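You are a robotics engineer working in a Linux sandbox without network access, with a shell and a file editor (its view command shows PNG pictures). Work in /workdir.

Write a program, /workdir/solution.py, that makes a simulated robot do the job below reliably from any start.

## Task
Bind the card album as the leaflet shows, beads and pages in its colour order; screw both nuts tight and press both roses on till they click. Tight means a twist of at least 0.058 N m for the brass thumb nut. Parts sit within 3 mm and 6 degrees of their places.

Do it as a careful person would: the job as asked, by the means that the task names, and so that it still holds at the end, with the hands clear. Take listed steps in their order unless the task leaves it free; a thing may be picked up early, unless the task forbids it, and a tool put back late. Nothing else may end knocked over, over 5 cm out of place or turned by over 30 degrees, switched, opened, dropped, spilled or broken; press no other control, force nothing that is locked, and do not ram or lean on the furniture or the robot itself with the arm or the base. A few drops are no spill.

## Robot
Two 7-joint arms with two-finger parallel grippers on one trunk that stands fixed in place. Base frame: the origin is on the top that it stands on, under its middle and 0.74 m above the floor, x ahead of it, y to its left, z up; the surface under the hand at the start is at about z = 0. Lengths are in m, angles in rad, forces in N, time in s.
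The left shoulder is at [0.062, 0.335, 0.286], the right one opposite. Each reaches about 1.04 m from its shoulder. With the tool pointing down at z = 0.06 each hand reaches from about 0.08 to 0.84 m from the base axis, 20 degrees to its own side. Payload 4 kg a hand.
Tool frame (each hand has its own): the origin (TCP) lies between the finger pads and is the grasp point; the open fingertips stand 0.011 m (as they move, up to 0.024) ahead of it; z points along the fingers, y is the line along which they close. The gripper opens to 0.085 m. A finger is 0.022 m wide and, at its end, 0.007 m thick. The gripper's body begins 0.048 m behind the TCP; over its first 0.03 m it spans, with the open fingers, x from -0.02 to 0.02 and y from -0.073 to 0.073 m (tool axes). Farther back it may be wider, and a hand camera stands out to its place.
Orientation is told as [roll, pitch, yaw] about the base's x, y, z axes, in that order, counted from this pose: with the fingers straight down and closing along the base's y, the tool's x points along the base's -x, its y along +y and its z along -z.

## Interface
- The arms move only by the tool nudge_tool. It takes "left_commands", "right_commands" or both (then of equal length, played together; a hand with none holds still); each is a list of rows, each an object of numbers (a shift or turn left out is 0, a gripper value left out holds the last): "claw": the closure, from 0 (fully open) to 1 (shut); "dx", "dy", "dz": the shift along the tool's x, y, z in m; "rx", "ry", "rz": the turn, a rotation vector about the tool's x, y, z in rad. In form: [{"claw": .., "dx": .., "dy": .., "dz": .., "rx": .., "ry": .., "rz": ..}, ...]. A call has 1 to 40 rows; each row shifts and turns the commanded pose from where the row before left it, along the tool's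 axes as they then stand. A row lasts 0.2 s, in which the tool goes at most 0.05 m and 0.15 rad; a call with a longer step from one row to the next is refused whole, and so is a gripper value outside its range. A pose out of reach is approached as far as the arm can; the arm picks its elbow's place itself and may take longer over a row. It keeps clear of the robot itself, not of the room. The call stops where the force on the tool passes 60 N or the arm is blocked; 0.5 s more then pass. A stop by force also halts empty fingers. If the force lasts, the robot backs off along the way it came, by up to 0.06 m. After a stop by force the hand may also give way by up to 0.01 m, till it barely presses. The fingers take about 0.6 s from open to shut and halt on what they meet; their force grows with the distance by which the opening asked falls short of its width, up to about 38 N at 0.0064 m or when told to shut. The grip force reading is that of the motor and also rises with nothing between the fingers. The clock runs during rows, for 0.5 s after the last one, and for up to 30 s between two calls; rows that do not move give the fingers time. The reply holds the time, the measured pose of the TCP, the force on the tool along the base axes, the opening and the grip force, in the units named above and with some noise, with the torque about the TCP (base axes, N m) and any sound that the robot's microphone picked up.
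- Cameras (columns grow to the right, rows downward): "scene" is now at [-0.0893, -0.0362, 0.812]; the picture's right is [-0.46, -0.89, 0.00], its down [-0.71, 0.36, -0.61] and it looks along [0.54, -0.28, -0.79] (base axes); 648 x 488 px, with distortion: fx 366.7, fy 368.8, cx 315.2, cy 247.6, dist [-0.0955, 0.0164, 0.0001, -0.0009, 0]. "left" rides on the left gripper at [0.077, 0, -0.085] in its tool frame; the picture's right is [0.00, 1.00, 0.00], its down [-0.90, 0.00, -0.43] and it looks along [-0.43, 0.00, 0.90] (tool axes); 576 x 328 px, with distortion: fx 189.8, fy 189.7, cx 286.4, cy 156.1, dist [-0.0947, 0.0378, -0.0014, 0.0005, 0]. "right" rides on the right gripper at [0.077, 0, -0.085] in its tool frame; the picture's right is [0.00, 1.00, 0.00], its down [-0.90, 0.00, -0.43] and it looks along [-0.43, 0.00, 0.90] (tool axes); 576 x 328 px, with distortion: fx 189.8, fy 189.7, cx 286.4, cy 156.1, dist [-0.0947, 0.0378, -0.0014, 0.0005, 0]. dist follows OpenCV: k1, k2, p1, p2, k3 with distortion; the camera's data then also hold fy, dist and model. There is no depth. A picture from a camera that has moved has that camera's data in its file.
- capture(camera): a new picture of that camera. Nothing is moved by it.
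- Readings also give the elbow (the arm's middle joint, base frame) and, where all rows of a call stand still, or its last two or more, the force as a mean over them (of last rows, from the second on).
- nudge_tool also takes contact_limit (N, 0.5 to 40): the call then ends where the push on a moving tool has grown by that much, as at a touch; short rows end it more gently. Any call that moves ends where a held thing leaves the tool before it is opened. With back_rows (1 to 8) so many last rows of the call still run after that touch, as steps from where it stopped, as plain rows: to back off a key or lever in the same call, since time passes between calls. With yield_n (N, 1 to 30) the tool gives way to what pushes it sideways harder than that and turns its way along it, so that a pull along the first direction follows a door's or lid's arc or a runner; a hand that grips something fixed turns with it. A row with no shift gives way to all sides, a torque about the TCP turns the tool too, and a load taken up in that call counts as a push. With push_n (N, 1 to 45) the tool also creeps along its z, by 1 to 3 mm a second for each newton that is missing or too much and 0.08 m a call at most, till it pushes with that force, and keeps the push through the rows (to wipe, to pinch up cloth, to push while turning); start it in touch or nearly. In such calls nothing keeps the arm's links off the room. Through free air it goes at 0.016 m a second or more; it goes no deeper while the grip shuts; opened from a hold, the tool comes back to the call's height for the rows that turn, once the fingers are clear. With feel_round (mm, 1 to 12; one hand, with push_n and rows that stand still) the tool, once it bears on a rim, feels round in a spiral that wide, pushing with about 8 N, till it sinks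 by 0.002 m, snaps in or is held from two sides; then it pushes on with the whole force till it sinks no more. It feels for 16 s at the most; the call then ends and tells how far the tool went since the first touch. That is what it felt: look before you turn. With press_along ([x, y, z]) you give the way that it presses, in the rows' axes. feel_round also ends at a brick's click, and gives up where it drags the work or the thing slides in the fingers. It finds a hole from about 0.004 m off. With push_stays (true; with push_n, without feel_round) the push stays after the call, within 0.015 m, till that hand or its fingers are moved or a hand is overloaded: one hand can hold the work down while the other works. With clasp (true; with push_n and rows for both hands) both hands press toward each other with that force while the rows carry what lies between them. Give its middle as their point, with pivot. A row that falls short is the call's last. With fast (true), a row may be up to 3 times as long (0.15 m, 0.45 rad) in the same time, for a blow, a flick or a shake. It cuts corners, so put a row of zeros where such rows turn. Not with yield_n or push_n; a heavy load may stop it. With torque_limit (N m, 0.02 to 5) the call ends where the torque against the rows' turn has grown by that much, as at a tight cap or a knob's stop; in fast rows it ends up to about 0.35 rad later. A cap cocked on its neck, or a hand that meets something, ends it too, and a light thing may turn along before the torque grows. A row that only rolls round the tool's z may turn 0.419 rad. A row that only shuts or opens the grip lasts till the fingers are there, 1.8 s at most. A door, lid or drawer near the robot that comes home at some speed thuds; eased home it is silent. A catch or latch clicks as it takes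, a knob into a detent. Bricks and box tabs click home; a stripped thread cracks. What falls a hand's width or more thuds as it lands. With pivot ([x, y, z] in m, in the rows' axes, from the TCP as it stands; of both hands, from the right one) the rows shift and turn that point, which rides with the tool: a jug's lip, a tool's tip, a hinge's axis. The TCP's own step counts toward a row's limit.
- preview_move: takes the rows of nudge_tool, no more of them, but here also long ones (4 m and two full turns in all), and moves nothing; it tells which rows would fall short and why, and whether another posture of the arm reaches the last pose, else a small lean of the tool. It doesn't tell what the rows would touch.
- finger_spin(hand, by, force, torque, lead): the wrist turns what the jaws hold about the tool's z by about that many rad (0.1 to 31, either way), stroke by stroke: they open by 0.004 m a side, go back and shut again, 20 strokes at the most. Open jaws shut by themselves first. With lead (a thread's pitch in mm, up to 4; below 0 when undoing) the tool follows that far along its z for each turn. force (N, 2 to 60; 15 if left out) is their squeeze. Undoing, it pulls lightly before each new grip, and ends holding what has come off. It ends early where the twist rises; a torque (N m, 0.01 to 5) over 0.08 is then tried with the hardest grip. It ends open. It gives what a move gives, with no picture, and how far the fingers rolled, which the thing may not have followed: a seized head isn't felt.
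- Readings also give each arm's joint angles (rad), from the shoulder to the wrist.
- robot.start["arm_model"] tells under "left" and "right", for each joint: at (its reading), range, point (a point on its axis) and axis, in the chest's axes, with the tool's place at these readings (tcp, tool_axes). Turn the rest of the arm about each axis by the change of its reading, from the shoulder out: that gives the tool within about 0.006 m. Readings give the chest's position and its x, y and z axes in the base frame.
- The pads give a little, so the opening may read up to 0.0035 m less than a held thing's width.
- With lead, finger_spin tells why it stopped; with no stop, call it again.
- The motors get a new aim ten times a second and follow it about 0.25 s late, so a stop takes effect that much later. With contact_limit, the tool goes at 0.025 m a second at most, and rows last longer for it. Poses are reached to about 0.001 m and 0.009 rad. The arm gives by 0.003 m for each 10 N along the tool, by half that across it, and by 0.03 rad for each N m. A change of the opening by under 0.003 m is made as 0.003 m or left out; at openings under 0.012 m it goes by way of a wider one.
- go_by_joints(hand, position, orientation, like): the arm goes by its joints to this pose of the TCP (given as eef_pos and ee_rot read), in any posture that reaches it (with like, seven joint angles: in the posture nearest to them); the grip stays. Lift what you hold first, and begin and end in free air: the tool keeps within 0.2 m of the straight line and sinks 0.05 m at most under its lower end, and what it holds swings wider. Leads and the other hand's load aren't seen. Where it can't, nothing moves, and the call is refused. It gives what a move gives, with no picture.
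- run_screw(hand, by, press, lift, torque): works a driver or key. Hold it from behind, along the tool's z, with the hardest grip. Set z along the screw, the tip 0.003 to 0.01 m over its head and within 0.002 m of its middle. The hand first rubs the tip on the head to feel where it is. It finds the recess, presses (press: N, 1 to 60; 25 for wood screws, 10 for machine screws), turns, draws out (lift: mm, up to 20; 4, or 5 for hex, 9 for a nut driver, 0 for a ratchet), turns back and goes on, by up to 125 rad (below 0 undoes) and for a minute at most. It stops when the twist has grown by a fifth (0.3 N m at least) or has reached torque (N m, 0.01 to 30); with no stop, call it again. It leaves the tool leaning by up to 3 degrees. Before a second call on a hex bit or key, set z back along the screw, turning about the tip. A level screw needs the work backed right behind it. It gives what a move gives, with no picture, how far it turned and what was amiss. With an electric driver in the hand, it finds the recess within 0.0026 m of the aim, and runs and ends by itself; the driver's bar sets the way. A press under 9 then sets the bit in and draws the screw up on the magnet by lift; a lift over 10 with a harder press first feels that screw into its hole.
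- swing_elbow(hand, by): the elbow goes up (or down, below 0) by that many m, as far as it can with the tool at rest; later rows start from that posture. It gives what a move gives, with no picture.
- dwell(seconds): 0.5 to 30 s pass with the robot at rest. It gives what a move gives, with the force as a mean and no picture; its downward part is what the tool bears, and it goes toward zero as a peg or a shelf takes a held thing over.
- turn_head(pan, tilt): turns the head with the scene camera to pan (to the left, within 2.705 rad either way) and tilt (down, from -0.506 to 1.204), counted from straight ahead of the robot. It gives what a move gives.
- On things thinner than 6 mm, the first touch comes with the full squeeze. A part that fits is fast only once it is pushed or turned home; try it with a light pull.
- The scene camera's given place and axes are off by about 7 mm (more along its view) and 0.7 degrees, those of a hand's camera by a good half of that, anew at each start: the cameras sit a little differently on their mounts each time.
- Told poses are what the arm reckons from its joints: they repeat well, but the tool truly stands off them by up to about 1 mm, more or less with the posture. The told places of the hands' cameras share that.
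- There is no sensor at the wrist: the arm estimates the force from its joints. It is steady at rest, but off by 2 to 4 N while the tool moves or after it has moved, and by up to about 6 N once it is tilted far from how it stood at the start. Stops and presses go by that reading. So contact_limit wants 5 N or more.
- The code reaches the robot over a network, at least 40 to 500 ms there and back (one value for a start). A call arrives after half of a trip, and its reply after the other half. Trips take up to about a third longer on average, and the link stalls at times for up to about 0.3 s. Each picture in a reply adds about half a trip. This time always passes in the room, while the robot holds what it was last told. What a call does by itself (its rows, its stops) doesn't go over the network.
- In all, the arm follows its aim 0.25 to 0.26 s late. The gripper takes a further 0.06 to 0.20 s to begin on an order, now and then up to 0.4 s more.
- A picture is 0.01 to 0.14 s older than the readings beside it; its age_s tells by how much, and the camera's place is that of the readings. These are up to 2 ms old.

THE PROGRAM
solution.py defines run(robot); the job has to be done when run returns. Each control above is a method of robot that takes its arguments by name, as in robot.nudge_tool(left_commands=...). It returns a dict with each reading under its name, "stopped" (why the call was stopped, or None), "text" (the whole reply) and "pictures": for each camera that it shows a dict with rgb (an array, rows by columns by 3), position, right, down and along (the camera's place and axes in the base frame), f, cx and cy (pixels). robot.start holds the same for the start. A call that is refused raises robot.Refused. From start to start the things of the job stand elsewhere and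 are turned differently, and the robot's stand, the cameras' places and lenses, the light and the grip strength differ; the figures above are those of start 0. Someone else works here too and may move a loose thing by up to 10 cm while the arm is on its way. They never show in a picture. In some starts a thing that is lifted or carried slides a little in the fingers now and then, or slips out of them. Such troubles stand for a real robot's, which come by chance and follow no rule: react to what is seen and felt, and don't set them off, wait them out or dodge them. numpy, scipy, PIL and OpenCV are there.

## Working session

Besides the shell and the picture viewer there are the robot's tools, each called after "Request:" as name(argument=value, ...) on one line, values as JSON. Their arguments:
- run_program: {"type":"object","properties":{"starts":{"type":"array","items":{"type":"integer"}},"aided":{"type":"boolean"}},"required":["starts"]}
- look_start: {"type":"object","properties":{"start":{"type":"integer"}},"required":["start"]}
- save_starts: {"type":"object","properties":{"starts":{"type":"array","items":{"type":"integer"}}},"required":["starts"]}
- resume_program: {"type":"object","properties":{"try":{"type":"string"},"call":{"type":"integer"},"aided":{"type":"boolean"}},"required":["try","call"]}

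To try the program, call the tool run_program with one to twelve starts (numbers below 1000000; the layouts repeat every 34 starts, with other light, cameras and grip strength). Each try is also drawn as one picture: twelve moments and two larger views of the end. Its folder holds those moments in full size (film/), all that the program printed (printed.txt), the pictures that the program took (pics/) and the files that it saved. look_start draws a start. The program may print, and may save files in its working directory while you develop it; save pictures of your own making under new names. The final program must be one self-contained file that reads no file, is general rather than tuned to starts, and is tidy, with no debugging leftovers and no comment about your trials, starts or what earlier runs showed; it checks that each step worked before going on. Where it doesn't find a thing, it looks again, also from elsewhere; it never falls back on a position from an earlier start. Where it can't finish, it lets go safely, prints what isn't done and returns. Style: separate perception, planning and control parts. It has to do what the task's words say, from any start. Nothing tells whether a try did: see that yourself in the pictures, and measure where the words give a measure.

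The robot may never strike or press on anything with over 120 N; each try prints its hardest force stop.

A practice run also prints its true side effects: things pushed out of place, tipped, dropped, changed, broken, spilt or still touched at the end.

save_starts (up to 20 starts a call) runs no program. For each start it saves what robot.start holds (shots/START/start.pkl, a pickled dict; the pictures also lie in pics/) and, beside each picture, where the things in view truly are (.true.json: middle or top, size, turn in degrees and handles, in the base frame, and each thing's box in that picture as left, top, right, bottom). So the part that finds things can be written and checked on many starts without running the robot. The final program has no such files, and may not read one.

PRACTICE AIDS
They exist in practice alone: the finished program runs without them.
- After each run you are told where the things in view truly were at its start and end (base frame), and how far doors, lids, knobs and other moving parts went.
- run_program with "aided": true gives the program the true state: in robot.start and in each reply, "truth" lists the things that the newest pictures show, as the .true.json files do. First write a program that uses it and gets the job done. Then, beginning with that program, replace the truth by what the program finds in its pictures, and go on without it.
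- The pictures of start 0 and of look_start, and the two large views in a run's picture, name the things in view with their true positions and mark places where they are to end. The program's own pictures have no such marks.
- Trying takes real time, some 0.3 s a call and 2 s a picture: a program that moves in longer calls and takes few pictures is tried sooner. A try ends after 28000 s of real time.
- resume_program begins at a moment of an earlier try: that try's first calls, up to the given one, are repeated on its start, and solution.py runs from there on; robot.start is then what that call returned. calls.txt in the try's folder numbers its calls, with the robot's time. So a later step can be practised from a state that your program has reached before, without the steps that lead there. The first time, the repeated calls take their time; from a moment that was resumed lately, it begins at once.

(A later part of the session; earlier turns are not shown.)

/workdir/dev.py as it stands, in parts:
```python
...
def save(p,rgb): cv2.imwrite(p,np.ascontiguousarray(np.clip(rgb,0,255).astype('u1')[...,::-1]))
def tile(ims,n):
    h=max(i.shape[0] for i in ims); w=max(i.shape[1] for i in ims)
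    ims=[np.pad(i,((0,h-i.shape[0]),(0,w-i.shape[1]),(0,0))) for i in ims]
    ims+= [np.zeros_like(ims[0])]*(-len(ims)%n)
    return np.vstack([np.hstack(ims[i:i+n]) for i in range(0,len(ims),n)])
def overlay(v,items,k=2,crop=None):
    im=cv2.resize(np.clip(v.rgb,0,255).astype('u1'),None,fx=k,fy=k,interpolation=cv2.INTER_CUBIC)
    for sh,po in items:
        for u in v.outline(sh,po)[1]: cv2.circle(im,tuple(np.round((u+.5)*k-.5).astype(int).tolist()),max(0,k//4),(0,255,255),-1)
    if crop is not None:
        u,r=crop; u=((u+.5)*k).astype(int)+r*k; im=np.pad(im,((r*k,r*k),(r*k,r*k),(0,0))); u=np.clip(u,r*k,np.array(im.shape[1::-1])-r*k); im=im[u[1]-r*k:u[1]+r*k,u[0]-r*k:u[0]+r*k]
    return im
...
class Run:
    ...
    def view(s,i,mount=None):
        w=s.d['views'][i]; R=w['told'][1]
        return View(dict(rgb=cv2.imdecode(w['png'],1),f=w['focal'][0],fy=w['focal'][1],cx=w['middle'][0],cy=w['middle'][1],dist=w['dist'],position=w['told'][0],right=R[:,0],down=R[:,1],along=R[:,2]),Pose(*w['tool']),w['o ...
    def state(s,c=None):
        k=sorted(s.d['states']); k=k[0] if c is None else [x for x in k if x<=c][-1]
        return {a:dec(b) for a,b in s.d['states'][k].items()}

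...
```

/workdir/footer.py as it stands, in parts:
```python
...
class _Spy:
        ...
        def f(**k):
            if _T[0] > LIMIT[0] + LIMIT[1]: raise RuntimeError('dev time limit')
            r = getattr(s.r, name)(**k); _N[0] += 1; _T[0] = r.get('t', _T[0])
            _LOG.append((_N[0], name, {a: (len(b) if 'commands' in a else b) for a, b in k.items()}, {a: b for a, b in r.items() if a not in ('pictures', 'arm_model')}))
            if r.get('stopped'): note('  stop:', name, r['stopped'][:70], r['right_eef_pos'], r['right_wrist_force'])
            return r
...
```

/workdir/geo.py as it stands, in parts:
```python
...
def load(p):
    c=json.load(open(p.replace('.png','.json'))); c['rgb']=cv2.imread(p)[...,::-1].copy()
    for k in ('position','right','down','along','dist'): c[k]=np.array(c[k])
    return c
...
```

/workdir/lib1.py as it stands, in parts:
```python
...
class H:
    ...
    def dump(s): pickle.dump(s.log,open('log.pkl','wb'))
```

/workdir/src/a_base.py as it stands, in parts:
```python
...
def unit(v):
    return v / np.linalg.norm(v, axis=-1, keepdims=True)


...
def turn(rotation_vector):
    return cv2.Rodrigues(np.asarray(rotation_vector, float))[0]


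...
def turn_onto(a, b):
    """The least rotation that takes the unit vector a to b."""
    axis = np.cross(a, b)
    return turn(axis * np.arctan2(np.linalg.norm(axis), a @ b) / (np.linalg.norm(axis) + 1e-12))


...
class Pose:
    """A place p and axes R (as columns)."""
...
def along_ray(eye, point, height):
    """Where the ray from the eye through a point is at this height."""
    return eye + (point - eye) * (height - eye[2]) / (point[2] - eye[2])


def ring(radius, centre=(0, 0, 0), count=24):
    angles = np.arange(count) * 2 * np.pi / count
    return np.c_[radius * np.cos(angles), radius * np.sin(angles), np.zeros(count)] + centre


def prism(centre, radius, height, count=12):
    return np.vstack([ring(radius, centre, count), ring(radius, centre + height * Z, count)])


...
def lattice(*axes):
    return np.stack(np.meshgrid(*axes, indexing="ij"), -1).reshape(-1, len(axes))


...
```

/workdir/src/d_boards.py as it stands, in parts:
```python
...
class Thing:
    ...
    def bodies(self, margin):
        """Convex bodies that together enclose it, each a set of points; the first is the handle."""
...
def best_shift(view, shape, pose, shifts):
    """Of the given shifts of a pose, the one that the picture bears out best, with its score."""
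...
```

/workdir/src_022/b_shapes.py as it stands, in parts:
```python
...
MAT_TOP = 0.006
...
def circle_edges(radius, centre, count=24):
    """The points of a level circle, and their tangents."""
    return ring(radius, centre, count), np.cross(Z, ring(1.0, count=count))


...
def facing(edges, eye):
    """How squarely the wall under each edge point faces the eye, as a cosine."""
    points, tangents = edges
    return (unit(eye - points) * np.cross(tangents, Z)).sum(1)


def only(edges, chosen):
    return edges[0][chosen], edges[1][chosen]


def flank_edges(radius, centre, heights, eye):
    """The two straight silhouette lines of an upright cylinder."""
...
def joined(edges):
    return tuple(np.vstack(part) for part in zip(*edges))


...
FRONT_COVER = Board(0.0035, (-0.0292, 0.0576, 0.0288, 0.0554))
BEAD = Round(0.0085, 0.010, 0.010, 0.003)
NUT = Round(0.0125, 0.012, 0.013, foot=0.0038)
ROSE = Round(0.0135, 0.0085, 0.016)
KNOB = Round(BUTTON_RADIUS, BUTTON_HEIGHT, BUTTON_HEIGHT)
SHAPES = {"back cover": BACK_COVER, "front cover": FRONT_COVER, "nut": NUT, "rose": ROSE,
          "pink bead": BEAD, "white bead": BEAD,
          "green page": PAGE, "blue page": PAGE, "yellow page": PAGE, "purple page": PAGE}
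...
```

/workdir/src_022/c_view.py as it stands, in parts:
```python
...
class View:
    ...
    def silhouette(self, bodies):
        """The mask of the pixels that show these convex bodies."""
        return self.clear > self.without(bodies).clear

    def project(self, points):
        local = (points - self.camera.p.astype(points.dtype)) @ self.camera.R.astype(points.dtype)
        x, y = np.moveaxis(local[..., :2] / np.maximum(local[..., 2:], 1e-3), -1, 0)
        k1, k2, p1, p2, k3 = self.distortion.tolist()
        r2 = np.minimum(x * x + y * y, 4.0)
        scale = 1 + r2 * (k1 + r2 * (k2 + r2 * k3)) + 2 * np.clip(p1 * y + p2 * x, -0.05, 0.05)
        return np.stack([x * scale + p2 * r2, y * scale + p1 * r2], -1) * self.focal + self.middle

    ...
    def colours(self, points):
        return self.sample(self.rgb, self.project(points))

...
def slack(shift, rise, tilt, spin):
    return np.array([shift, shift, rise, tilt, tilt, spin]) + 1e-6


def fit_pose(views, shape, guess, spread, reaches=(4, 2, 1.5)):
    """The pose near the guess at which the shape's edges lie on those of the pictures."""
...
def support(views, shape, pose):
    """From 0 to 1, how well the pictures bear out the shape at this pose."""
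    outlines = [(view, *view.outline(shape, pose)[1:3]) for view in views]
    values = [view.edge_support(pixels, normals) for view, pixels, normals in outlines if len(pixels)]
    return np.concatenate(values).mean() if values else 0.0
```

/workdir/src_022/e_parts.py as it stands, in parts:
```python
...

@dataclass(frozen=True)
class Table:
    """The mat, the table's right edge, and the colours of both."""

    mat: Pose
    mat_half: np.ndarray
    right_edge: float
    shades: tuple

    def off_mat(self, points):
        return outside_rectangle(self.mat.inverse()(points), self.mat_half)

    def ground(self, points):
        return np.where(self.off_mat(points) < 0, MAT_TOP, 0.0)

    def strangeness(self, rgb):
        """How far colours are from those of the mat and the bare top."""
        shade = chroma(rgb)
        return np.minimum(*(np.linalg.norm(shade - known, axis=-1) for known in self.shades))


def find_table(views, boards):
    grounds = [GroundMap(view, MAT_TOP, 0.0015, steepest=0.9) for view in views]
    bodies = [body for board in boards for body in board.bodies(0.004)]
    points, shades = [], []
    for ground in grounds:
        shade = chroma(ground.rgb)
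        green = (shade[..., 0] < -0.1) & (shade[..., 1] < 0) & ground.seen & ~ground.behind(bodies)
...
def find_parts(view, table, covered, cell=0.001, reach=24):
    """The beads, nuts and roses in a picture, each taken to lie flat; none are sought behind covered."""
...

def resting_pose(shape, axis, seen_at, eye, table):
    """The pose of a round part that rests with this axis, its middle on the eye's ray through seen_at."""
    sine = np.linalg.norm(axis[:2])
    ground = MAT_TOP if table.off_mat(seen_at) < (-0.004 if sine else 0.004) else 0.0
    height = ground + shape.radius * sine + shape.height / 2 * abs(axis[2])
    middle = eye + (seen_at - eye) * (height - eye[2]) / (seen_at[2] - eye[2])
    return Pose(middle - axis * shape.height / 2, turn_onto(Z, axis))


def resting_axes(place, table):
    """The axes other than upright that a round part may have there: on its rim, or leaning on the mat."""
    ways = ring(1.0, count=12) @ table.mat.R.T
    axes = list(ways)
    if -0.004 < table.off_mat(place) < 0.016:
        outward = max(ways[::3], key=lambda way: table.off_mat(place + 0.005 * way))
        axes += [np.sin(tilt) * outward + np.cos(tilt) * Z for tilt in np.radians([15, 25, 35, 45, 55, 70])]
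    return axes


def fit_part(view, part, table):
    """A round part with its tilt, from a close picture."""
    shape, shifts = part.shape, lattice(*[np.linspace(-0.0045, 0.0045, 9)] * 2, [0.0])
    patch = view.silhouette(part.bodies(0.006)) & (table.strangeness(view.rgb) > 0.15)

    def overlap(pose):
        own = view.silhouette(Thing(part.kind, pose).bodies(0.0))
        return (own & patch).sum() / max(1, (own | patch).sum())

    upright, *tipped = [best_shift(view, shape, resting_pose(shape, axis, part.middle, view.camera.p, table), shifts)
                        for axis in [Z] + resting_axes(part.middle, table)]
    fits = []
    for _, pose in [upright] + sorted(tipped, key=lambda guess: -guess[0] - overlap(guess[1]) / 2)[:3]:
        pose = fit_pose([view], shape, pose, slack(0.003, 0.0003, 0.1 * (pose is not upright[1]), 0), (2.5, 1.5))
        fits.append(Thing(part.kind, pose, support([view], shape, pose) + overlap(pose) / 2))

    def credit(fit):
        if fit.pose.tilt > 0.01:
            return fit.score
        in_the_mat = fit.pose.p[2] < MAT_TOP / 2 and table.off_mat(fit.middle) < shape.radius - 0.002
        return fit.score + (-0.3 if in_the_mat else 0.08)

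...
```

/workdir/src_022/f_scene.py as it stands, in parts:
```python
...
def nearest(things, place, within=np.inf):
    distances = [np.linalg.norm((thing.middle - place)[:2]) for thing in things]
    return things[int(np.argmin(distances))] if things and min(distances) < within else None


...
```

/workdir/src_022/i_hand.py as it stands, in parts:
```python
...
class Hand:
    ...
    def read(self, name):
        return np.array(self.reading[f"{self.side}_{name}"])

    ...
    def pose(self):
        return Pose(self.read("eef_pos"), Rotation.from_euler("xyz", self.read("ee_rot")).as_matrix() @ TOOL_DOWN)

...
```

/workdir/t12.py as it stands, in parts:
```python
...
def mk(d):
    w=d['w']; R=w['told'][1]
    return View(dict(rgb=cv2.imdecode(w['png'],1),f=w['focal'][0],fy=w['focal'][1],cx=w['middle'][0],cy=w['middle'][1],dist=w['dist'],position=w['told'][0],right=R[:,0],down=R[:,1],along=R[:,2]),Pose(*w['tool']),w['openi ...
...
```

View /workdir/o.png

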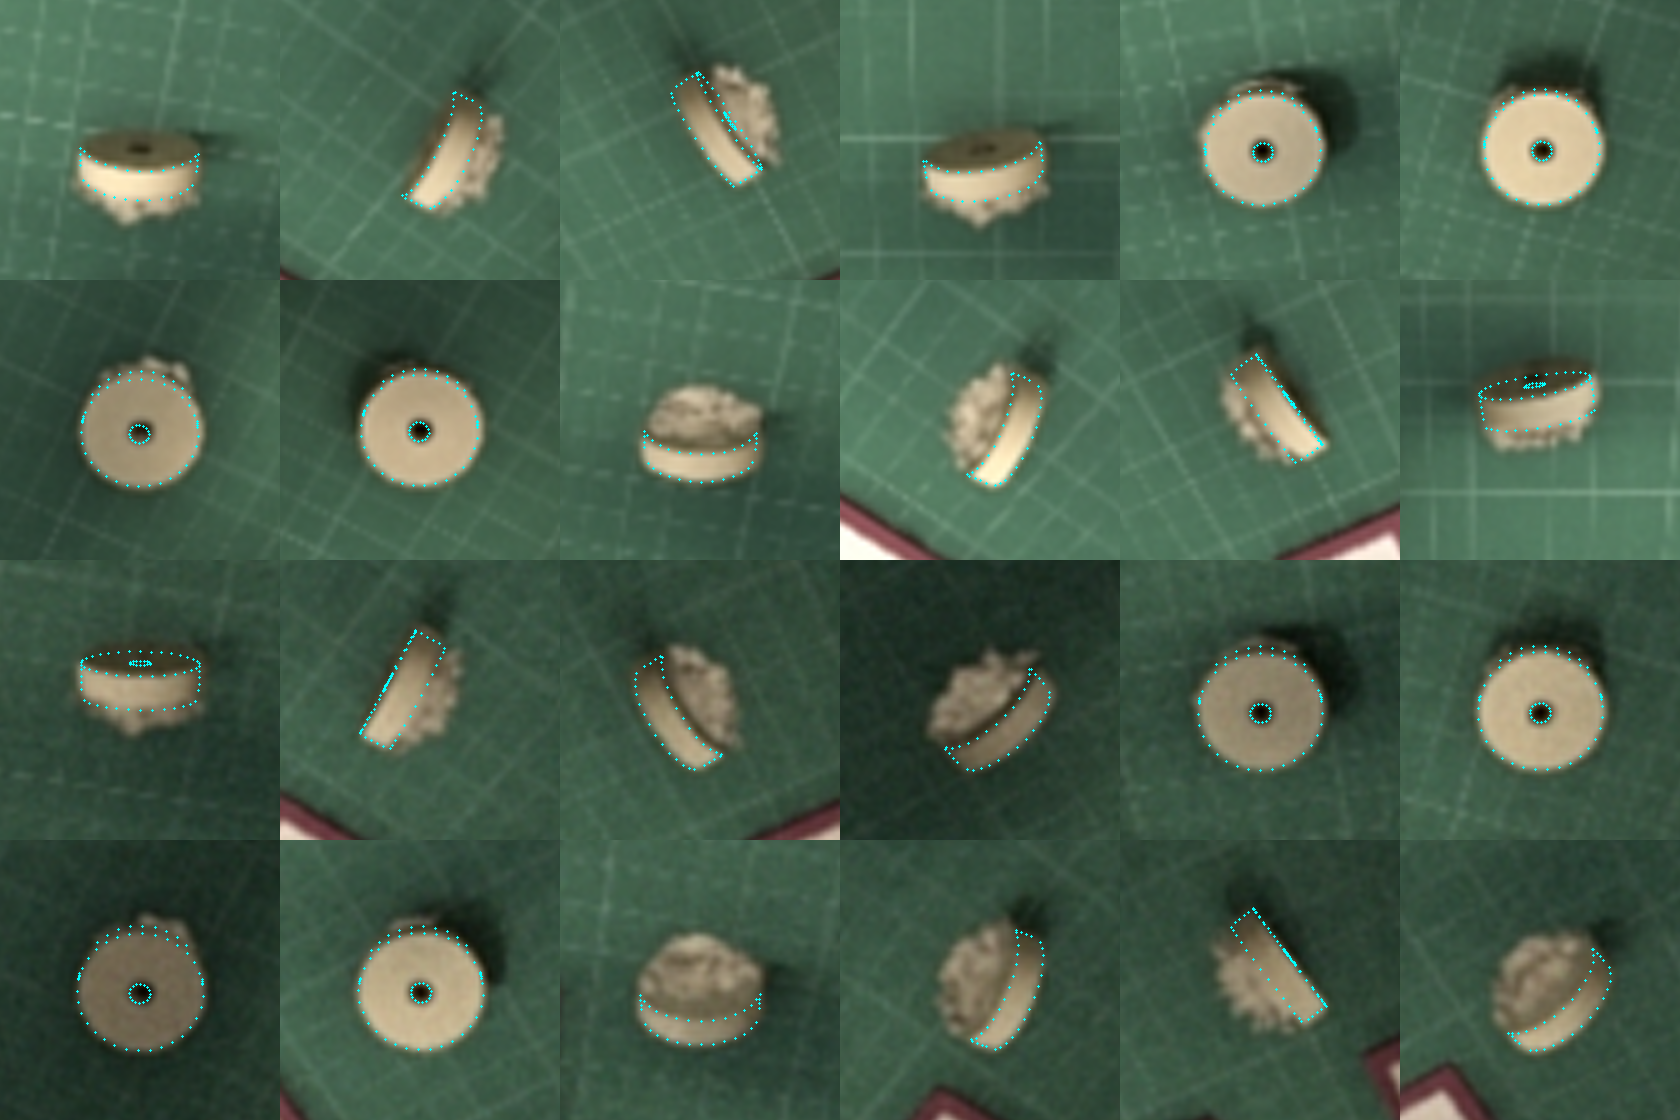

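```bash
cd /workdir; python - <<'E'
p='src/b_shapes.py'; s=open(p).read()
a=s.index('@dataclass(frozen=True)\nclass Round'); b=s.index('@dataclass(frozen=True)\nclass Posts')
s=s[:a]+'''@dataclass(frozen=True)
class Round:
    """A bead, nut or rose; its flank runs from its foot to its shoulder."""

    radius: float
    shoulder: float
    height: float
    bore: float = 0.0  # the radius of a hole right through it
    socket: float = 0.0  # the radius of a hole in its underside alone
    foot: float = 0.0

    def edges(self, eye):
        edges = [flank_edges(self.radius, np.zeros(3), np.linspace(self.foot, self.shoulder, 6)[1:-1], eye)]
        for level, face_seen in ((self.shoulder, eye[2] > self.shoulder), (self.foot, eye[2] < self.foot)):
            rim = circle_edges(self.radius, level * Z, 32)
            edges.append(only(rim, face_seen | (facing(rim, eye) > 0.15)))
            if face_seen and self.bore:
                edges.append(circle_edges(self.bore, level * Z, 16))
        return joined(edges)

    def hull(self):
        """Points whose convex hull it is; it tapers beyond its flank."""
        ends = [ring(0.55 * self.radius, level * Z) for level in (0.0, self.height)]
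        return np.vstack([prism(self.foot * Z, self.radius, self.shoulder - self.foot), *ends])


'''+s[b:]
s=s.replace("BEAD = Round(0.0085, 0.010, 0.010, 0.003)","BEAD = Round(0.0085, 0.010, 0.010, bore=0.003)").replace("NUT = Round(0.0125, 0.012, 0.013, foot=0.0038)","NUT = Round(0.0125, 0.012, 0.013, socket=0.0025, foot=0.0038)").replace("ROSE = Round(0.0135, 0.0085, 0.016)","ROSE = Round(0.0135, 0.0085, 0.016, socket=0.0022)")
open(p,'w').write(s)
p='src/e_parts.py'; s=open(p).read()
a=s.index('def resting_pose')
s=s[:a]+'''def resting_pose(shape, axis, seen_at, eye, table):
    """The pose of a round part that rests with this axis, its middle on the eye's ray through seen_at."""
    sine = np.linalg.norm(axis[:2])
    ground = MAT_TOP if table.off_mat(seen_at) < (-0.004 if sine else 0.004) else 0.0
    middle = along_ray(eye, seen_at, ground + shape.radius * sine + shape.height / 2 * abs(axis[2]))
    return Pose(middle - axis * shape.height / 2, turn_onto(Z, axis) if sine or axis[2] > 0 else turn(X * np.pi))


def tipped_axes(place, table):
    """The axes that a round part may have there if it is on its rim, or leaning on the mat."""
    ways = ring(1.0, count=12) @ table.mat.R.T
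    axes = list(ways)
    if -0.004 < table.off_mat(place) < 0.016:
        outward = max(ways[::3], key=lambda way: table.off_mat(place + 0.005 * way))
        axes += [np.sin(tilt) * outward + np.cos(tilt) * Z for tilt in np.radians([15, 25, 35, 45, 55, 70])]
    return axes


def socket_credit(view, shape, pose):
    """Above 0 if the underside faces the camera at this pose and shows a dark socket, below 0 if it shows none."""
    if not shape.socket or unit(view.camera.p - pose.p) @ pose.R[:, 2] > -0.2:
        return 0.0
    inside, around = (view.colours(pose(ring(share * shape.socket))).mean(1) for share in (0.5, 2.0))
    return np.clip(2 * (0.92 - np.percentile(inside, 25) / np.median(around)), -0.2, 0.2)


def fit_part(view, part, table):
    """A round part with the way that its axis points, from a close picture."""
    shape, shifts = part.shape, lattice(*[np.linspace(-0.0045, 0.0045, 9)] * 2, [0.0])
    patch = view.silhouette(part.bodies(0.006)) & (table.strangeness(view.rgb) > 0.15)

    def overlap(pose):
        own = view.silhouette([pose(shape.hull())])
        return (own & patch).sum() / max(1, (own | patch).sum())

    def guess(axis):
        return best_shift(view, shape, resting_pose(shape, axis, part.middle, view.camera.p, table), shifts)

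    def fitted(pose, tilt):
        return fit_pose([view], shape, pose, slack(0.003, 0.0003, tilt, 0), (2.5, 1.5))

    def credit(pose):
        score = support([view], shape, pose) + overlap(pose) / 2 + socket_credit(view, shape, pose)
        if pose.tilt > 0.01:
            return score
        middle = pose(Z * shape.height / 2)
        in_the_mat = middle[2] < (MAT_TOP + shape.height) / 2 and table.off_mat(middle) < shape.radius - 0.002
        return score + (-0.3 if in_the_mat else 0.08)

    level = [guess(axis)[1] for axis in ([Z, -Z] if shape.socket else [Z])]
    tipped = sorted(map(guess, tipped_axes(part.middle, table)), key=lambda guess: -guess[0] - overlap(guess[1]) / 2)
    return Thing(part.kind, max([fitted(pose, 0.0) for pose in level] + [fitted(pose, 0.1) for _, pose in tipped[:3]],
                                key=credit))
'''
open(p,'w').write(s)
E
python t12.py | tail -1
cat > mk20.py <<'E'
from dev import *
import re
D=[]
def add(r,i,kind,p,axis,T):
    D.append(dict(run=os.path.basename(r.dir),i=i,kind=kind,p=np.array(p),axis=unit(np.array(axis,float)),w=r.d['views'][i],mount=r.mount,gains=r.gains,T=enc(T)))
for name,pics,c,ax in (('023_start500',[21,22,23,24],[.6765,-.293,.0195],[.16,-.98,.1]),('023_start500',[26,27,28,29],[.677,-.284,.014],[0,0,-1]),('023_start500',[31,32,33,34],[.664,-.267,.0195],[-.17,.98,.1]),('023_start477',[16,17,18,19],[.6645,-.257,.0195],[.16,-.98,.1]),('023_start477',[21,22,23,24],[.6655,-.251,.014],[0,0,-1]),('023_start477',[26,27,28,29],[.6524,-.241,.0195],[-.17,.98,.1])):
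    r=Run(name); T=r.state()['scene'].table
    for i in pics: add(r,i,'rose',c,ax,T)
for d in sorted(glob.glob('runs/02[02]_*')+glob.glob('runs/01[49]_*')):
    if not os.path.exists(d+'/dev.pkl'): continue
    r=Run(os.path.basename(d)); T=r.state()['scene'].table
    for l in open(d+'/notes.txt'):
        m=re.match(r'c(\d+) p(\d+) t\d+ examined (nut|rose) \[(.*?)\] (\S+) (\S+)',l)
        if m and int(m.group(2))<r.n:
            i=int(m.group(2)); p=np.array(list(map(float,m.group(4).split())))+Z*.007
            if float(m.group(5))>1: print(d,l.strip())
            add(r,i,m.group(3),p,[0,0,-1] if '022_start500' in d and i>=121 else [0,0,1],T)
pickle.dump(D,open('caps.pkl','wb')); print(len(D))
E
python mk20.py
cat > t20.py <<'E'
from dev import *
from t12 import mk
D=pickle.load(open('caps.pkl','rb')); ims=[]; bad=0
for d in D[:int(sys.argv[1]) if sys.argv[1:] else None]:
    v=mk(d); T=dec(d['T']); t=nearest(find_parts(v,T,[]),d['p'],.02)
    if t is None: print('none',d['run'],d['i']); t=Thing(d['kind'],Pose.level(*d['p'][:2],MAT_TOP))
    t.kind=d['kind']; f=fit_part(v,t,T); e=np.degrees(np.arccos(np.clip(f.pose.R[:,2]@d['axis'],-1,1)))
    if e>15 or d['axis'][2]<.9:
        print(d['run'],d['i'],d['kind'],d['axis'].round(1),'err',round(e),((f.middle-d['p'])*1e3).round(1),round(support([v],f.shape,f.pose),2),round(socket_credit(v,f.shape,f.pose),2))
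    if e>15: bad+=1; ims.append(overlay(v,[(f.shape,f.pose)],5,(v.project(np.array([d['p']]))[0],28)))
print('bad',bad,len(D))
if ims: save('o.png',tile(ims[:24],6))
E
python t20.py
```

```text
144 bad 12 tipped 28 median [0.     0.7444] p90 [3.6347 1.5003]
runs/019_start345 c481 p116 t1020 examined rose [ 0.7331 -0.3814  0.0035] 17.430 0.850
runs/019_start351 c527 p129 t1196 examined rose [ 0.7211 -0.3883  0.0035] 10.066 0.883
runs/019_start358 c611 p159 t1452 examined rose [ 0.3672 -0.3846  0.0035] 16.060 0.948
runs/019_start361 c504 p118 t1186 examined rose [ 0.6787 -0.3851  0.0035] 14.518 0.938
runs/020_start439 c384 p101 t646 examined nut [ 0.6685 -0.0197  0.0053] 34.444 0.601
runs/020_start439 c416 p116 t705 examined nut [ 0.6689 -0.0197  0.0053] 33.608 0.616
runs/020_start439 c557 p147 t1162 examined nut [ 0.6688 -0.0195  0.0053] 33.550 0.645
185
023_start500 21 rose [ 0.2 -1.   0.1] err 11 [ 0.1 -3.1 -0. ] 0.66 0.2
023_start500 22 rose [ 0.2 -1.   0.1] err 171 [ 0.1  2.  -0.7] 0.54 0.0
023_start500 23 rose [ 0.2 -1.   0.1] err 14 [-0.3 -0.6 -0.6] 0.61 0.0
023_start500 24 rose [ 0.2 -1.   0.1] err 12 [-0.  -2.8 -0.1] 0.65 0.2
023_start500 26 rose [ 0.  0. -1.] err 0 [0.3 1.1 0. ] 0.91 0.2
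023_start500 27 rose [ 0.  0. -1.] err 0 [ 0.9 -0.  -0. ] 0.94 0.2
023_start500 28 rose [ 0.  0. -1.] err 0 [-1.1 -0.2 -0. ] 0.88 0.2
023_start500 29 rose [ 0.  0. -1.] err 0 [ 0.1 -1.3  0. ] 0.94 0.2
023_start500 31 rose [-0.2  1.   0.1] err 96 [ 0.8 -4.4 -5.5] 0.61 0.2
023_start500 32 rose [-0.2  1.   0.1] err 84 [-2.  -7.6 -5.5] 0.49 0.0
023_start500 33 rose [-0.2  1.   0.1] err 21 [-2.3  1.   0.1] 0.49 0.15
023_start500 34 rose [-0.2  1.   0.1] err 11 [ 0.4 -1.2  0.1] 0.46 0.2
023_start477 16 rose [ 0.2 -1.   0.1] err 11 [ 0.4 -3.1 -0.1] 0.58 0.14
023_start477 17 rose [ 0.2 -1.   0.1] err 10 [-0.  -5.3  0.3] 0.51 0.0
023_start477 18 rose [ 0.2 -1.   0.1] err 14 [-0.3 -0.7 -0.6] 0.57 0.0
023_start477 19 rose [ 0.2 -1.   0.1] err 96 [-0.3  2.3 -5.5] 0.45 0.2
023_start477 21 rose [ 0.  0. -1.] err 0 [ 0.6  1.6 -0. ] 0.91 0.2
023_start477 22 rose [ 0.  0. -1.] err 0 [ 1.1  0.4 -0. ] 0.94 0.2
023_start477 23 rose [ 0.  0. -1.] err 0 [-1.2  0.2 -0. ] 0.85 0.2
023_start477 24 rose [ 0.  0. -1.] err 0 [ 0.7  1.2 -0. ] 0.91 0.2
023_start477 26 rose [-0.2  1.   0.1] err 84 [ 1.5 -2.6 -5.5] 0.75 0.0
023_start477 27 rose [-0.2  1.   0.1] err 96 [ 1.6 -1.9 -5.5] 0.49 0.16
023_start477 28 rose [-0.2  1.   0.1] err 10 [1.4 1.2 0.6] 0.49 0.0
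023_start477 29 rose [-0.2  1.   0.1] err 96 [ 1.4 -1.4 -5.5] 0.64 0.15
019_start345 116 rose [0. 0. 1.] err 180 [4.4 1.  3.5] 0.73 0.16
019_start351 115 rose [0. 0. 1.] err 180 [0.4 2.2 1. ] 0.91 -0.0
019_start353 119 rose [0. 0. 1.] err 180 [ 2.3 -0.1  1. ] 0.82 0.06
019_start358 159 rose [0. 0. 1.] err 22 [ 0.1 -2.6  2.6] 0.93 0.0
019_start361 118 rose [0. 0. 1.] err 27 [ 0.1 -2.7  4.4] 0.93 0.0
019_start367 121 rose [0. 0. 1.] err 180 [-2.  0.  1.] 0.92 0.14
019_start368 111 rose [0. 0. 1.] err 180 [-0.3  2.   0.9] 0.93 0.1
019_start369 117 rose [0. 0. 1.] err 180 [-0.4 -0.2  1. ] 0.94 0.03
019_start369 119 rose [0. 0. 1.] err 180 [-0.2  2.3  1. ] 0.9 0.11
020_start428 26 rose [0. 0. 1.] err 180 [ 1.8 -0.1  1. ] 0.93 0.07
020_start430 146 rose [0. 0. 1.] err 180 [-1.3 -1.8  0.9] 0.93 0.04
020_start438 116 nut [0. 0. 1.] err 180 [-0.  -0.9 -0.5] 0.91 0.2
020_start438 118 nut [0. 0. 1.] err 180 [-1.1 -0.7 -0.5] 0.96 0.2
020_start438 120 rose [0. 0. 1.] err 180 [-2.3  0.2  0.9] 0.93 -0.02
020_start438 121 rose [0. 0. 1.] err 180 [-2.3 -0.   0.9] 0.95 -0.01
020_start438 129 nut [0. 0. 1.] err 180 [-0.1 -1.  -0.4] 0.92 0.2
020_start438 131 nut [0. 0. 1.] err 180 [-1.2  0.6 -0.5] 0.96 0.2
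020_start438 140 rose [0. 0. 1.] err 180 [-2.3  0.   0.9] 0.94 0.01
020_start438 141 rose [0. 0. 1.] err 180 [-2.8 -0.1  0.9] 0.95 -0.0
020_start439 98 rose [0. 0. 1.] err 180 [ 0.3 -3.8  0.9] 0.86 -0.01
020_start439 101 nut [0. 0. 1.] err 34 [-0.   3.7 -1.7] 0.6 0.0
020_start439 116 nut [0. 0. 1.] err 34 [-0.   3.6 -1.6] 0.62 0.0
020_start439 147 nut [0. 0. 1.] err 34 [ 0.1  3.6 -1.6] 0.65 0.0
022_start476 129 rose [0. 0. 1.] err 180 [-2.2  0.2  0.9] 0.92 0.01
022_start477 114 rose [0. 0. 1.] err 180 [-2.2 -0.1  0.9] 0.92 0.12
022_start484 114 rose [0. 0. 1.] err 180 [-1.9 -0.2  1. ] 0.93 0.11
022_start486 120 rose [0. 0. 1.] err 180 [-2.5  0.2  0.9] 0.95 -0.01
022_start493 118 rose [0. 0. 1.] err 180 [0.2 0.3 1. ] 0.86 0.2
022_start500 110 rose [0. 0. 1.] err 180 [-2.2 -0.3  1. ] 0.94 0.01
022_start500 121 nut [ 0.  0. -1.] err 0 [ 0.3  0.9 -0.5] 0.93 0.2
022_start500 127 nut [ 0.  0. -1.] err 0 [ 1.   0.1 -0.5] 0.94 0.2
022_start500 133 nut [ 0.  0. -1.] err 0 [ 1.  -0.  -0.5] 0.92 0.2
022_start500 139 nut [ 0.  0. -1.] err 0 [ 1.   0.  -0.5] 0.92 0.2
022_start500 145 nut [ 0.  0. -1.] err 0 [ 1.  -0.  -0.5] 0.94 0.2
bad 37 185
```

```bash
cd /workdir; grep -n "nut\|Trace" runs/020_start438/notes.txt | cut -c1-140 | head -30; cat > t21.py <<'E'
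from dev import *
from t12 import mk
D=pickle.load(open('caps.pkl','rb')); R={}; ims=[]
for d in D:
    v=mk(d); T=dec(d['T']); t=nearest(find_parts(v,T,[]),d['p'],.02)
    if t is None: continue
    sh=SHAPES[d['kind']]; shifts=lattice(*[np.linspace(-0.0045, 0.0045, 9)] * 2, [0.0])
    p=best_shift(v,sh,resting_pose(sh,-Z,t.middle,v.camera.p,T),shifts)[1]; p=fit_pose([v],sh,p,slack(.003,.0003,0,0),(2.5,1.5))
    ins,ar=(v.colours(p(ring(s*sh.socket))).mean(1) for s in (.5,2.))
    k=(d['kind'],int(round(d['axis'][2]))); q=np.percentile(ins,25)/np.median(ar); R.setdefault(k,[]).append(round(float(q),2))
    if k==('nut',1) and q<.93: print(d['run'],d['i'],q); ims.append(overlay(v,[],5,(v.project(np.array([d['p']]))[0],28)))
for k in R: print(k,sorted(R[k]))
save('o.png',tile(ims,6))
E
python t21.py
```

```text
190:c350 p89 t563 ===== nut 0
191:c352 p90 t572 examined nut [ 0.5973 -0.0469  0.006 ] 0.000 0.845
197:c362 p92 t591 nut touch -5.754
200:c367 p93 t665 seated nut [-1.21 -0.67  0.13] [ 0. -0. -0.] 0.889
203:c373 p94 t715 seated nut [-0.13 -0.19 -1.09] [ 0.  0. -0.] 0.864
206:c379 p95 t734 seated nut [-0.15 -0.07 -1.03] [ 0. -0. -0.] 0.855
209:c385 p96 t754 seated nut [-0.02 -0.01 -1.23] [ 0.  0. -0.] 0.864
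212:c391 p97 t774 seated nut [ 0.08 -0.01 -1.64] [ 0. -0. -0.] 0.856
216:c397 p98 t796 seated nut [ 0.75 -0.53 -2.1 ] [ 0.  0. -0.] 0.823
217:c397 p98 t796 ===== nut 1
218:c399 p99 t798 examined nut [ 0.6867 -0.0378  0.0059] 0.000 0.866
222:c406 p100 t820 lost nut [ 0.5866 -0.0837  0.131 ]
226:c438 p116 t883 examined nut [ 0.5882 -0.0657  0.0061] 0.000 0.910
228:c443 p118 t896 examined nut [ 0.589  -0.0664  0.0061] 0.000 0.956
233:c466 p129 t943 examined nut [ 0.588  -0.0661  0.006 ] 0.000 0.910
235:c471 p131 t954 examined nut [ 0.5889 -0.0674  0.0061] 0.000 0.954
239:c476 p132 t965 lost nut [ 0.5881 -0.0631  0.13  ]
246:c512 p149 t1033 examined nut [ 0.602  -0.0672  0.006 ] 0.000 0.866
253:c521 p151 t1048 nut touch -4.000
256:c526 p152 t1122 seated nut [ 0.02  0.41 -1.19] [-0.  0.  0.] 0.927
259:c532 p153 t1173 seated nut [-0.0552  0.9874 -0.8358] [-0. -0. -0.] 0.876
262:c538 p154 t1192 seated nut [ 0.1321  0.6394 -0.2499] [-0. -0. -0.] 0.860
265:c544 p155 t1213 seated nut [ 0.6924  0.6764 -0.346 ] [-0. -0. -0.] 0.852
268:c550 p156 t1232 seated nut [-0.15  0.11 -3.11] [-0.  0.  0.] 0.893
272:c556 p157 t1254 seated nut [-0.17 -0.18 -2.37] [-0. -0.  0.] 0.858
020_start438 116 0.35602647
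020_start438 118 0.26320416
020_start438 129 0.3085132
020_start438 131 0.28226233
('rose', 0) [0.53, 0.71, 0.72, 0.73, 0.84, 0.84, 0.85, 0.9, 0.95, 0.97, 1.02, 1.04, 1.06, 1.11, 1.14, 1.21]
('rose', -1) [0.13, 0.17, 0.17, 0.18, 0.19, 0.19, 0.2, 0.24]
('nut', 1) [0.26, 0.28, 0.31, 0.36, 0.95, 0.96, 0.96, 0.96, 0.96, 0.96, 0.97, 0.97, 0.97, 0.97, 0.97, 0.97, 0.97, 0.97, 0.97, 0.97, 0.97, 0.97, 0.97, 0.98, 0.98, 0.98, 0.98, 0.98, 0.98, 0.98, 0.98, 0.98, 0.98, 0.98, 0.98, 0.98, 0.98, 0.99, 0.99, 0.99, 0.99, 0.99, 0.99, 0.99, 0.99, 0.99, 0.99, 0.99, 0.99, 0.99, 0.99, 0.99, 0.99, 0.99, 0.99, 0.99, 0.99, 0.99, 0.99, 0.99, 1.0, 1.0, 1.0, 1.0, 1.0, 1.0, 1.0, 1.0, 1.0, 1.0, 1.0, 1.0, 1.0, 1.0, 1.0, 1.0, 1.0, 1.0, 1.01, 1.01, 1.01, 1.01, 1.02]
('rose', 1) [0.78, 0.84, 0.85, 0.86, 0.86, 0.87, 0.87, 0.89, 0.89, 0.89, 0.9, 0.9, 0.9, 0.91, 0.91, 0.92, 0.92, 0.92, 0.92, 0.92, 0.93, 0.93, 0.93, 0.93, 0.93, 0.93, 0.93, 0.93, 0.94, 0.94, 0.94, 0.94, 0.94, 0.94, 0.94, 0.94, 0.94, 0.94, 0.94, 0.94, 0.94, 0.94, 0.95, 0.95, 0.95, 0.96, 0.97, 0.97, 0.98, 0.98, 0.98, 0.98, 0.98, 0.98, 0.98, 0.98, 0.98, 0.98, 0.99, 0.99, 0.99, 0.99, 1.0, 1.01, 1.02, 1.02, 1.02, 1.04, 1.05, 1.06, 1.07, 1.31, 1.36]
('nut', -1) [0.28, 0.29, 0.45, 0.45, 0.55]
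```

View /workdir/o.png

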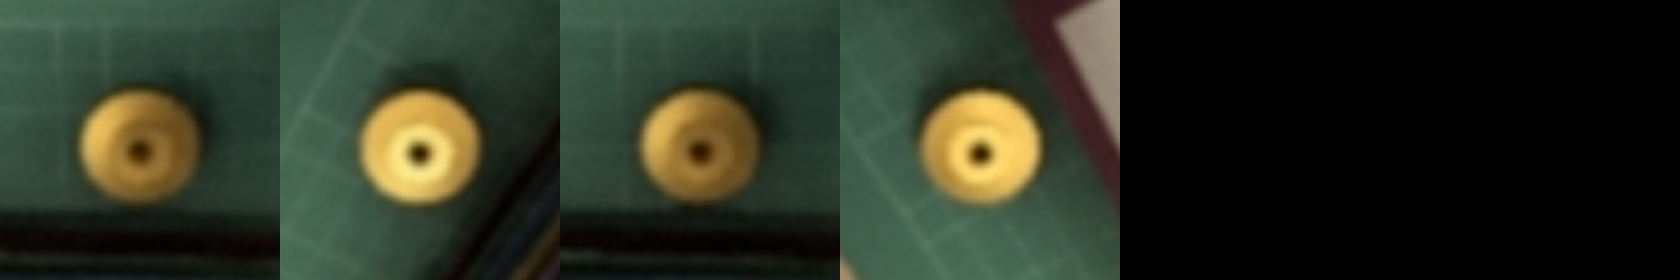

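```bash
cd /workdir; python - <<'E'
p='src/e_parts.py'; s=open(p).read()
a=s.index('def socket_credit'); b=s.index('def fit_part')
s=s[:a]+'''def lacks_socket(view, shape, pose):
    """Whether the pose has the underside of a nut or rose face the camera, and no dark socket shows there."""
    inside, around = (view.colours(pose(ring(share * shape.socket))).mean(1) for share in (0.5, 2.0))
    return np.percentile(inside, 25) > 0.68 * np.median(around)


'''+s[b:]
open(p,'w').write(s)
E
cat > t22.py <<'E'
from dev import *
from t12 import mk
D=pickle.load(open('caps.pkl','rb'))
D=[d for d in D if d['kind']=='rose']; 
for d in D:
    if d['run']=='020_start438' and d['kind']=='nut' and d['i'] in (116,118,129,131): d['axis']=-Z
P=[]
for d in D[:24]+D[24::3]:
    v=mk(d); T=dec(d['T']); t=nearest(find_parts(v,T,[]),d['p'],.02)
    if t: t.kind='rose'; P.append((d,v,T,t))
class Rose2(Round):
    def edges(s,eye):
        e=[flank_edges(s.radius,np.zeros(3),np.linspace(0,s.shoulder,6)[1:-1],eye)]
        rim=circle_edges(s.radius,np.zeros(3),32); e.append(only(rim,(eye[2]<0)|(facing(rim,eye)>.15)))
        rim=circle_edges(s.radius,s.shoulder*Z,32); e.append(only(rim,(facing(rim,eye)>.15)))
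        return joined(e)
shifts=lattice(*[np.linspace(-0.0045, 0.0045, 9)] * 2, [0.0])
for name,sh,crown,H in (('old',ROSE,.55,.016),('old7',Round(.0135,.007,.016),.55,.016),('disc',Rose2(.013,.007,.016),.55,.016),('disc',Rose2(.013,.007,.015),.6,.014),('disc',Rose2(.013,.007,.015),.45,.014)):
    out=[]
    for d,v,T,t in P:
        patch=v.silhouette(t.bodies(.006))&(T.strangeness(v.rgb)>.15); hull=np.vstack([prism(np.zeros(3),.0135,.0085),ring(crown*.0135,H*Z)])
        def ov(p): o=v.silhouette([p(hull)]); return (o&patch).sum()/max(1,(o|patch).sum())
        g=lambda s,a: best_shift(v,s,resting_pose(s,a,t.middle,v.camera.p,T),shifts)
        lv=fit_pose([v],ROSE,g(ROSE,Z)[1],slack(.003,.0003,0,0),(2.5,1.5))
        tp=sorted([g(sh,a) for a in ring(1.,count=12)@T.mat.R.T],key=lambda x:-x[0]-ov(x[1]))[:4]
        tp=[fit_pose([v],sh,p,slack(.003,.0003,.1,0),(2.5,1.5)) for _,p in tp]; p=max(tp,key=lambda p:support([v],sh,p)+ov(p))
        out.append([d['axis'][2],support([v],ROSE,lv),ov(lv),support([v],sh,p),ov(p),np.degrees(np.arccos(np.clip(p.R[:,2]@d['axis'],-1,1)))])
    o=np.array(out); rim=np.abs(o[:,0])<.5; print(name,crown,H); print(o[rim,1:].T.round(2)); print('level: ',np.percentile(o[~rim,1:5],[0,50,100],axis=0).round(2).tolist())
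E
python t22.py
```

```text
old 0.55 0.016
[[  0.46   0.45   0.43   0.48   0.64   0.49   0.41   0.44   0.36   0.35   0.46   0.47   0.75   0.52   0.4    0.69]
 [  0.71   0.53   0.62   0.63   0.78   0.67   0.63   0.73   0.68   0.55   0.72   0.73   0.82   0.78   0.62   0.8 ]
 [  0.66   0.54   0.61   0.65   0.6    0.51   0.57   0.5    0.58   0.51   0.57   0.65   0.6    0.45   0.49   0.53]
 [  0.8    0.64   0.77   0.79   0.83   0.79   0.8    0.76   0.8    0.67   0.78   0.8    0.88   0.81   0.78   0.8 ]
 [ 10.86 170.73  13.72  11.52  11.13  12.57  10.23 158.83  11.11   9.96  13.62  10.44  10.83  10.58   9.84  12.06]]
level:  [[0.43, 0.54, 0.32, 0.59], [0.92, 0.83, 0.53, 0.75], [0.97, 0.87, 0.78, 0.91]]
old7 0.55 0.016
[[  0.46   0.45   0.43   0.48   0.64   0.49   0.41   0.44   0.36   0.35   0.46   0.47   0.75   0.52   0.4    0.69]
 [  0.71   0.53   0.62   0.63   0.78   0.67   0.63   0.73   0.68   0.55   0.72   0.73   0.82   0.78   0.62   0.8 ]
 [  0.65   0.55   0.6    0.63   0.63   0.55   0.55   0.48   0.55   0.53   0.55   0.59   0.61   0.52   0.45   0.62]
 [  0.8    0.68   0.77   0.75   0.82   0.81   0.79   0.81   0.77   0.68   0.8    0.73   0.86   0.84   0.8    0.83]
 [ 11.52 168.91  13.08  10.83  11.    11.79  11.38  11.08   9.86   9.24  11.77  10.87  10.73  10.    10.37  10.26]]
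level:  [[0.43, 0.54, 0.31, 0.57], [0.92, 0.83, 0.53, 0.76], [0.97, 0.87, 0.8, 0.89]]
disc 0.55 0.016
[[  0.46   0.45   0.43   0.48   0.64   0.49   0.41   0.44   0.36   0.35   0.46   0.47   0.75   0.52   0.4    0.69]
 [  0.71   0.53   0.62   0.63   0.78   0.67   0.63   0.73   0.68   0.55   0.72   0.73   0.82   0.78   0.62   0.8 ]
 [  0.63   0.5    0.64   0.61   0.73   0.67   0.53   0.55   0.55   0.54   0.64   0.73   0.76   0.61   0.46   0.73]
 [  0.8    0.68   0.71   0.75   0.75   0.76   0.77   0.77   0.79   0.73   0.74   0.79   0.87   0.79   0.78   0.83]
 [ 11.42 168.24   9.35  11.33  10.03  10.09  10.64 167.91  10.19   9.7    9.37   9.24  10.47  11.05  10.57  10.01]]
level:  [[0.43, 0.54, 0.37, 0.55], [0.92, 0.83, 0.62, 0.74], [0.97, 0.87, 0.82, 0.84]]
disc 0.6 0.014
[[  0.46   0.45   0.43   0.48   0.64   0.49   0.41   0.44   0.36   0.35   0.46   0.47   0.75   0.52   0.4    0.69]
 [  0.71   0.53   0.62   0.63   0.78   0.67   0.63   0.73   0.68   0.55   0.72   0.73   0.82   0.78   0.62   0.8 ]
 [  0.63   0.51   0.64   0.61   0.73   0.67   0.53   0.56   0.56   0.52   0.63   0.73   0.76   0.63   0.46   0.73]
 [  0.83   0.73   0.73   0.8    0.78   0.79   0.77   0.71   0.82   0.75   0.76   0.77   0.8    0.78   0.73   0.76]
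 [ 11.43 168.97   9.91  11.01  10.04   9.81  11.28 167.7    9.87   9.31   9.3    9.55  10.53  10.4   10.37  10.19]]
level:  [[0.43, 0.54, 0.4, 0.52], [0.92, 0.83, 0.62, 0.69], [0.97, 0.87, 0.82, 0.82]]
disc 0.45 0.014
[[  0.46   0.45   0.43   0.48   0.64   0.49   0.41   0.44   0.36   0.35   0.46   0.47   0.75   0.52   0.4    0.69]
 [  0.71   0.53   0.62   0.63   0.78   0.67   0.63   0.73   0.68   0.55   0.72   0.73   0.82   0.78   0.62   0.8 ]
 [  0.63   0.51   0.64   0.61   0.73   0.67   0.53   0.52   0.56   0.52   0.63   0.73   0.76   0.63   0.46   0.73]
 [  0.82   0.74   0.73   0.79   0.77   0.79   0.74   0.75   0.81   0.75   0.77   0.75   0.78   0.75   0.71   0.73]
 [ 11.43 168.97   9.91  11.01  10.04   9.81  11.28 159.21   9.87   9.31   9.3    9.55  10.53  10.4   10.37  10.19]]
level:  [[0.43, 0.54, 0.4, 0.5], [0.92, 0.83, 0.62, 0.66], [0.97, 0.87, 0.82, 0.83]]
```

```bash
cd /workdir; python - <<'E'
p='src/e_parts.py'; s=open(p).read()
a=s.index('def lacks_socket')
s=s[:a]+'''def socket_credit(view, shape, pose):
    """Where the pose turns a socket to the camera: above 0 if the picture is dark there, below 0 if it isn't."""
    if not shape.socket or unit(view.camera.p - pose.p) @ pose.R[:, 2] > -0.5:
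        return 0.0
    inside, around = (view.colours(pose(ring(share * shape.socket))).mean(1) for share in (0.5, 2.0))
    return np.clip(2 * (0.68 - np.percentile(inside, 25) / np.median(around)), -0.3, 0.2)


'''+s[s.index('def fit_part'):]
s=s.replace('''        score = support([view], shape, pose) + overlap(pose) / 2 + socket_credit(view, shape, pose)
        if pose.tilt > 0.01:
            return score
        middle = pose(Z * shape.height / 2)
        in_the_mat = middle[2] < (MAT_TOP + shape.height) / 2 and table.off_mat(middle) < shape.radius - 0.002
        return score + (-0.3 if in_the_mat else 0.08)
''','''        edges, middle = support([view], shape, pose), pose(Z * shape.height / 2)
        score = edges + overlap(pose) / 2 + socket_credit(view, shape, pose)
        if pose.tilt > 0.01:
            return score
        if middle[2] < (MAT_TOP + shape.height) / 2 and table.off_mat(middle) < shape.radius - 0.002:
            return score - 0.3  # it would stand in the mat
        return score + (-0.15 if shape is ROSE and edges < 0.78 else 0.08)  # a level rose shows a crisp circle
''')
open(p,'w').write(s)
E
sed -i "s/if '022_start500' in d and i>=121 else/if '022_start500' in d and i>=121 or '020_start438' in d and i in (116,118,129,131) else/" mk20.py; python mk20.py >/dev/null; python t20.py | awk '$0 !~ /err 0 /'; python t12.py | tail -1
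```

```text
023_start500 21 rose [ 0.2 -1.   0.1] err 11 [ 0.1 -3.1 -0. ] 0.66 0.0
023_start500 22 rose [ 0.2 -1.   0.1] err 171 [ 0.1  2.  -0.7] 0.54 0.0
023_start500 23 rose [ 0.2 -1.   0.1] err 14 [-0.3 -0.6 -0.6] 0.61 0.0
023_start500 24 rose [ 0.2 -1.   0.1] err 12 [-0.  -2.8 -0.1] 0.65 0.0
023_start500 31 rose [-0.2  1.   0.1] err 11 [ 0.8 -0.8  0.1] 0.6 0.0
023_start500 32 rose [-0.2  1.   0.1] err 13 [ 0.5 -1.7 -0.3] 0.51 0.0
023_start500 33 rose [-0.2  1.   0.1] err 10 [ 0.4 -1.   0.4] 0.57 0.0
023_start500 34 rose [-0.2  1.   0.1] err 159 [ 1.2 -4.6  0.1] 0.5 0.0
023_start477 16 rose [ 0.2 -1.   0.1] err 11 [ 0.4 -3.1 -0.1] 0.58 0.0
023_start477 17 rose [ 0.2 -1.   0.1] err 10 [-0.  -5.3  0.3] 0.51 0.0
023_start477 18 rose [ 0.2 -1.   0.1] err 14 [-0.3 -0.7 -0.6] 0.57 0.0
023_start477 19 rose [ 0.2 -1.   0.1] err 10 [ 0.  -2.5  0.1] 0.65 0.0
023_start477 26 rose [-0.2  1.   0.1] err 11 [1.4 2.8 0.2] 0.6 0.0
023_start477 27 rose [-0.2  1.   0.1] err 11 [1.4 1.4 0.2] 0.45 0.0
023_start477 28 rose [-0.2  1.   0.1] err 10 [1.4 1.2 0.6] 0.49 0.0
023_start477 29 rose [-0.2  1.   0.1] err 84 [-0.  -3.4 -5.5] 0.69 0.0
019_start345 116 rose [0. 0. 1.] err 21 [ 1.4 -1.7  2.6] 0.85 0.0
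019_start358 159 rose [0. 0. 1.] err 22 [ 0.1 -2.6  2.6] 0.93 0.0
019_start361 118 rose [0. 0. 1.] err 27 [ 0.1 -2.7  4.4] 0.93 0.0
020_start428 65 rose [0. 0. 1.] err 90 [-6.5 -5.6  6.5] 0.42 0.0
020_start428 76 rose [0. 0. 1.] err 88 [-7.6 -6.2  6.7] 0.41 0.0
020_start439 101 nut [0. 0. 1.] err 34 [-0.   3.7 -1.7] 0.6 0.0
020_start439 116 nut [0. 0. 1.] err 34 [-0.   3.6 -1.6] 0.62 0.0
020_start439 147 nut [0. 0. 1.] err 34 [ 0.1  3.6 -1.6] 0.65 0.0
022_start492 116 rose [0. 0. 1.] err 87 [-7.4 -0.1  6.9] 0.67 0.0
bad 12 185
144 bad 12 tipped 28 median [0.     0.7444] p90 [3.6347 1.5003]
```

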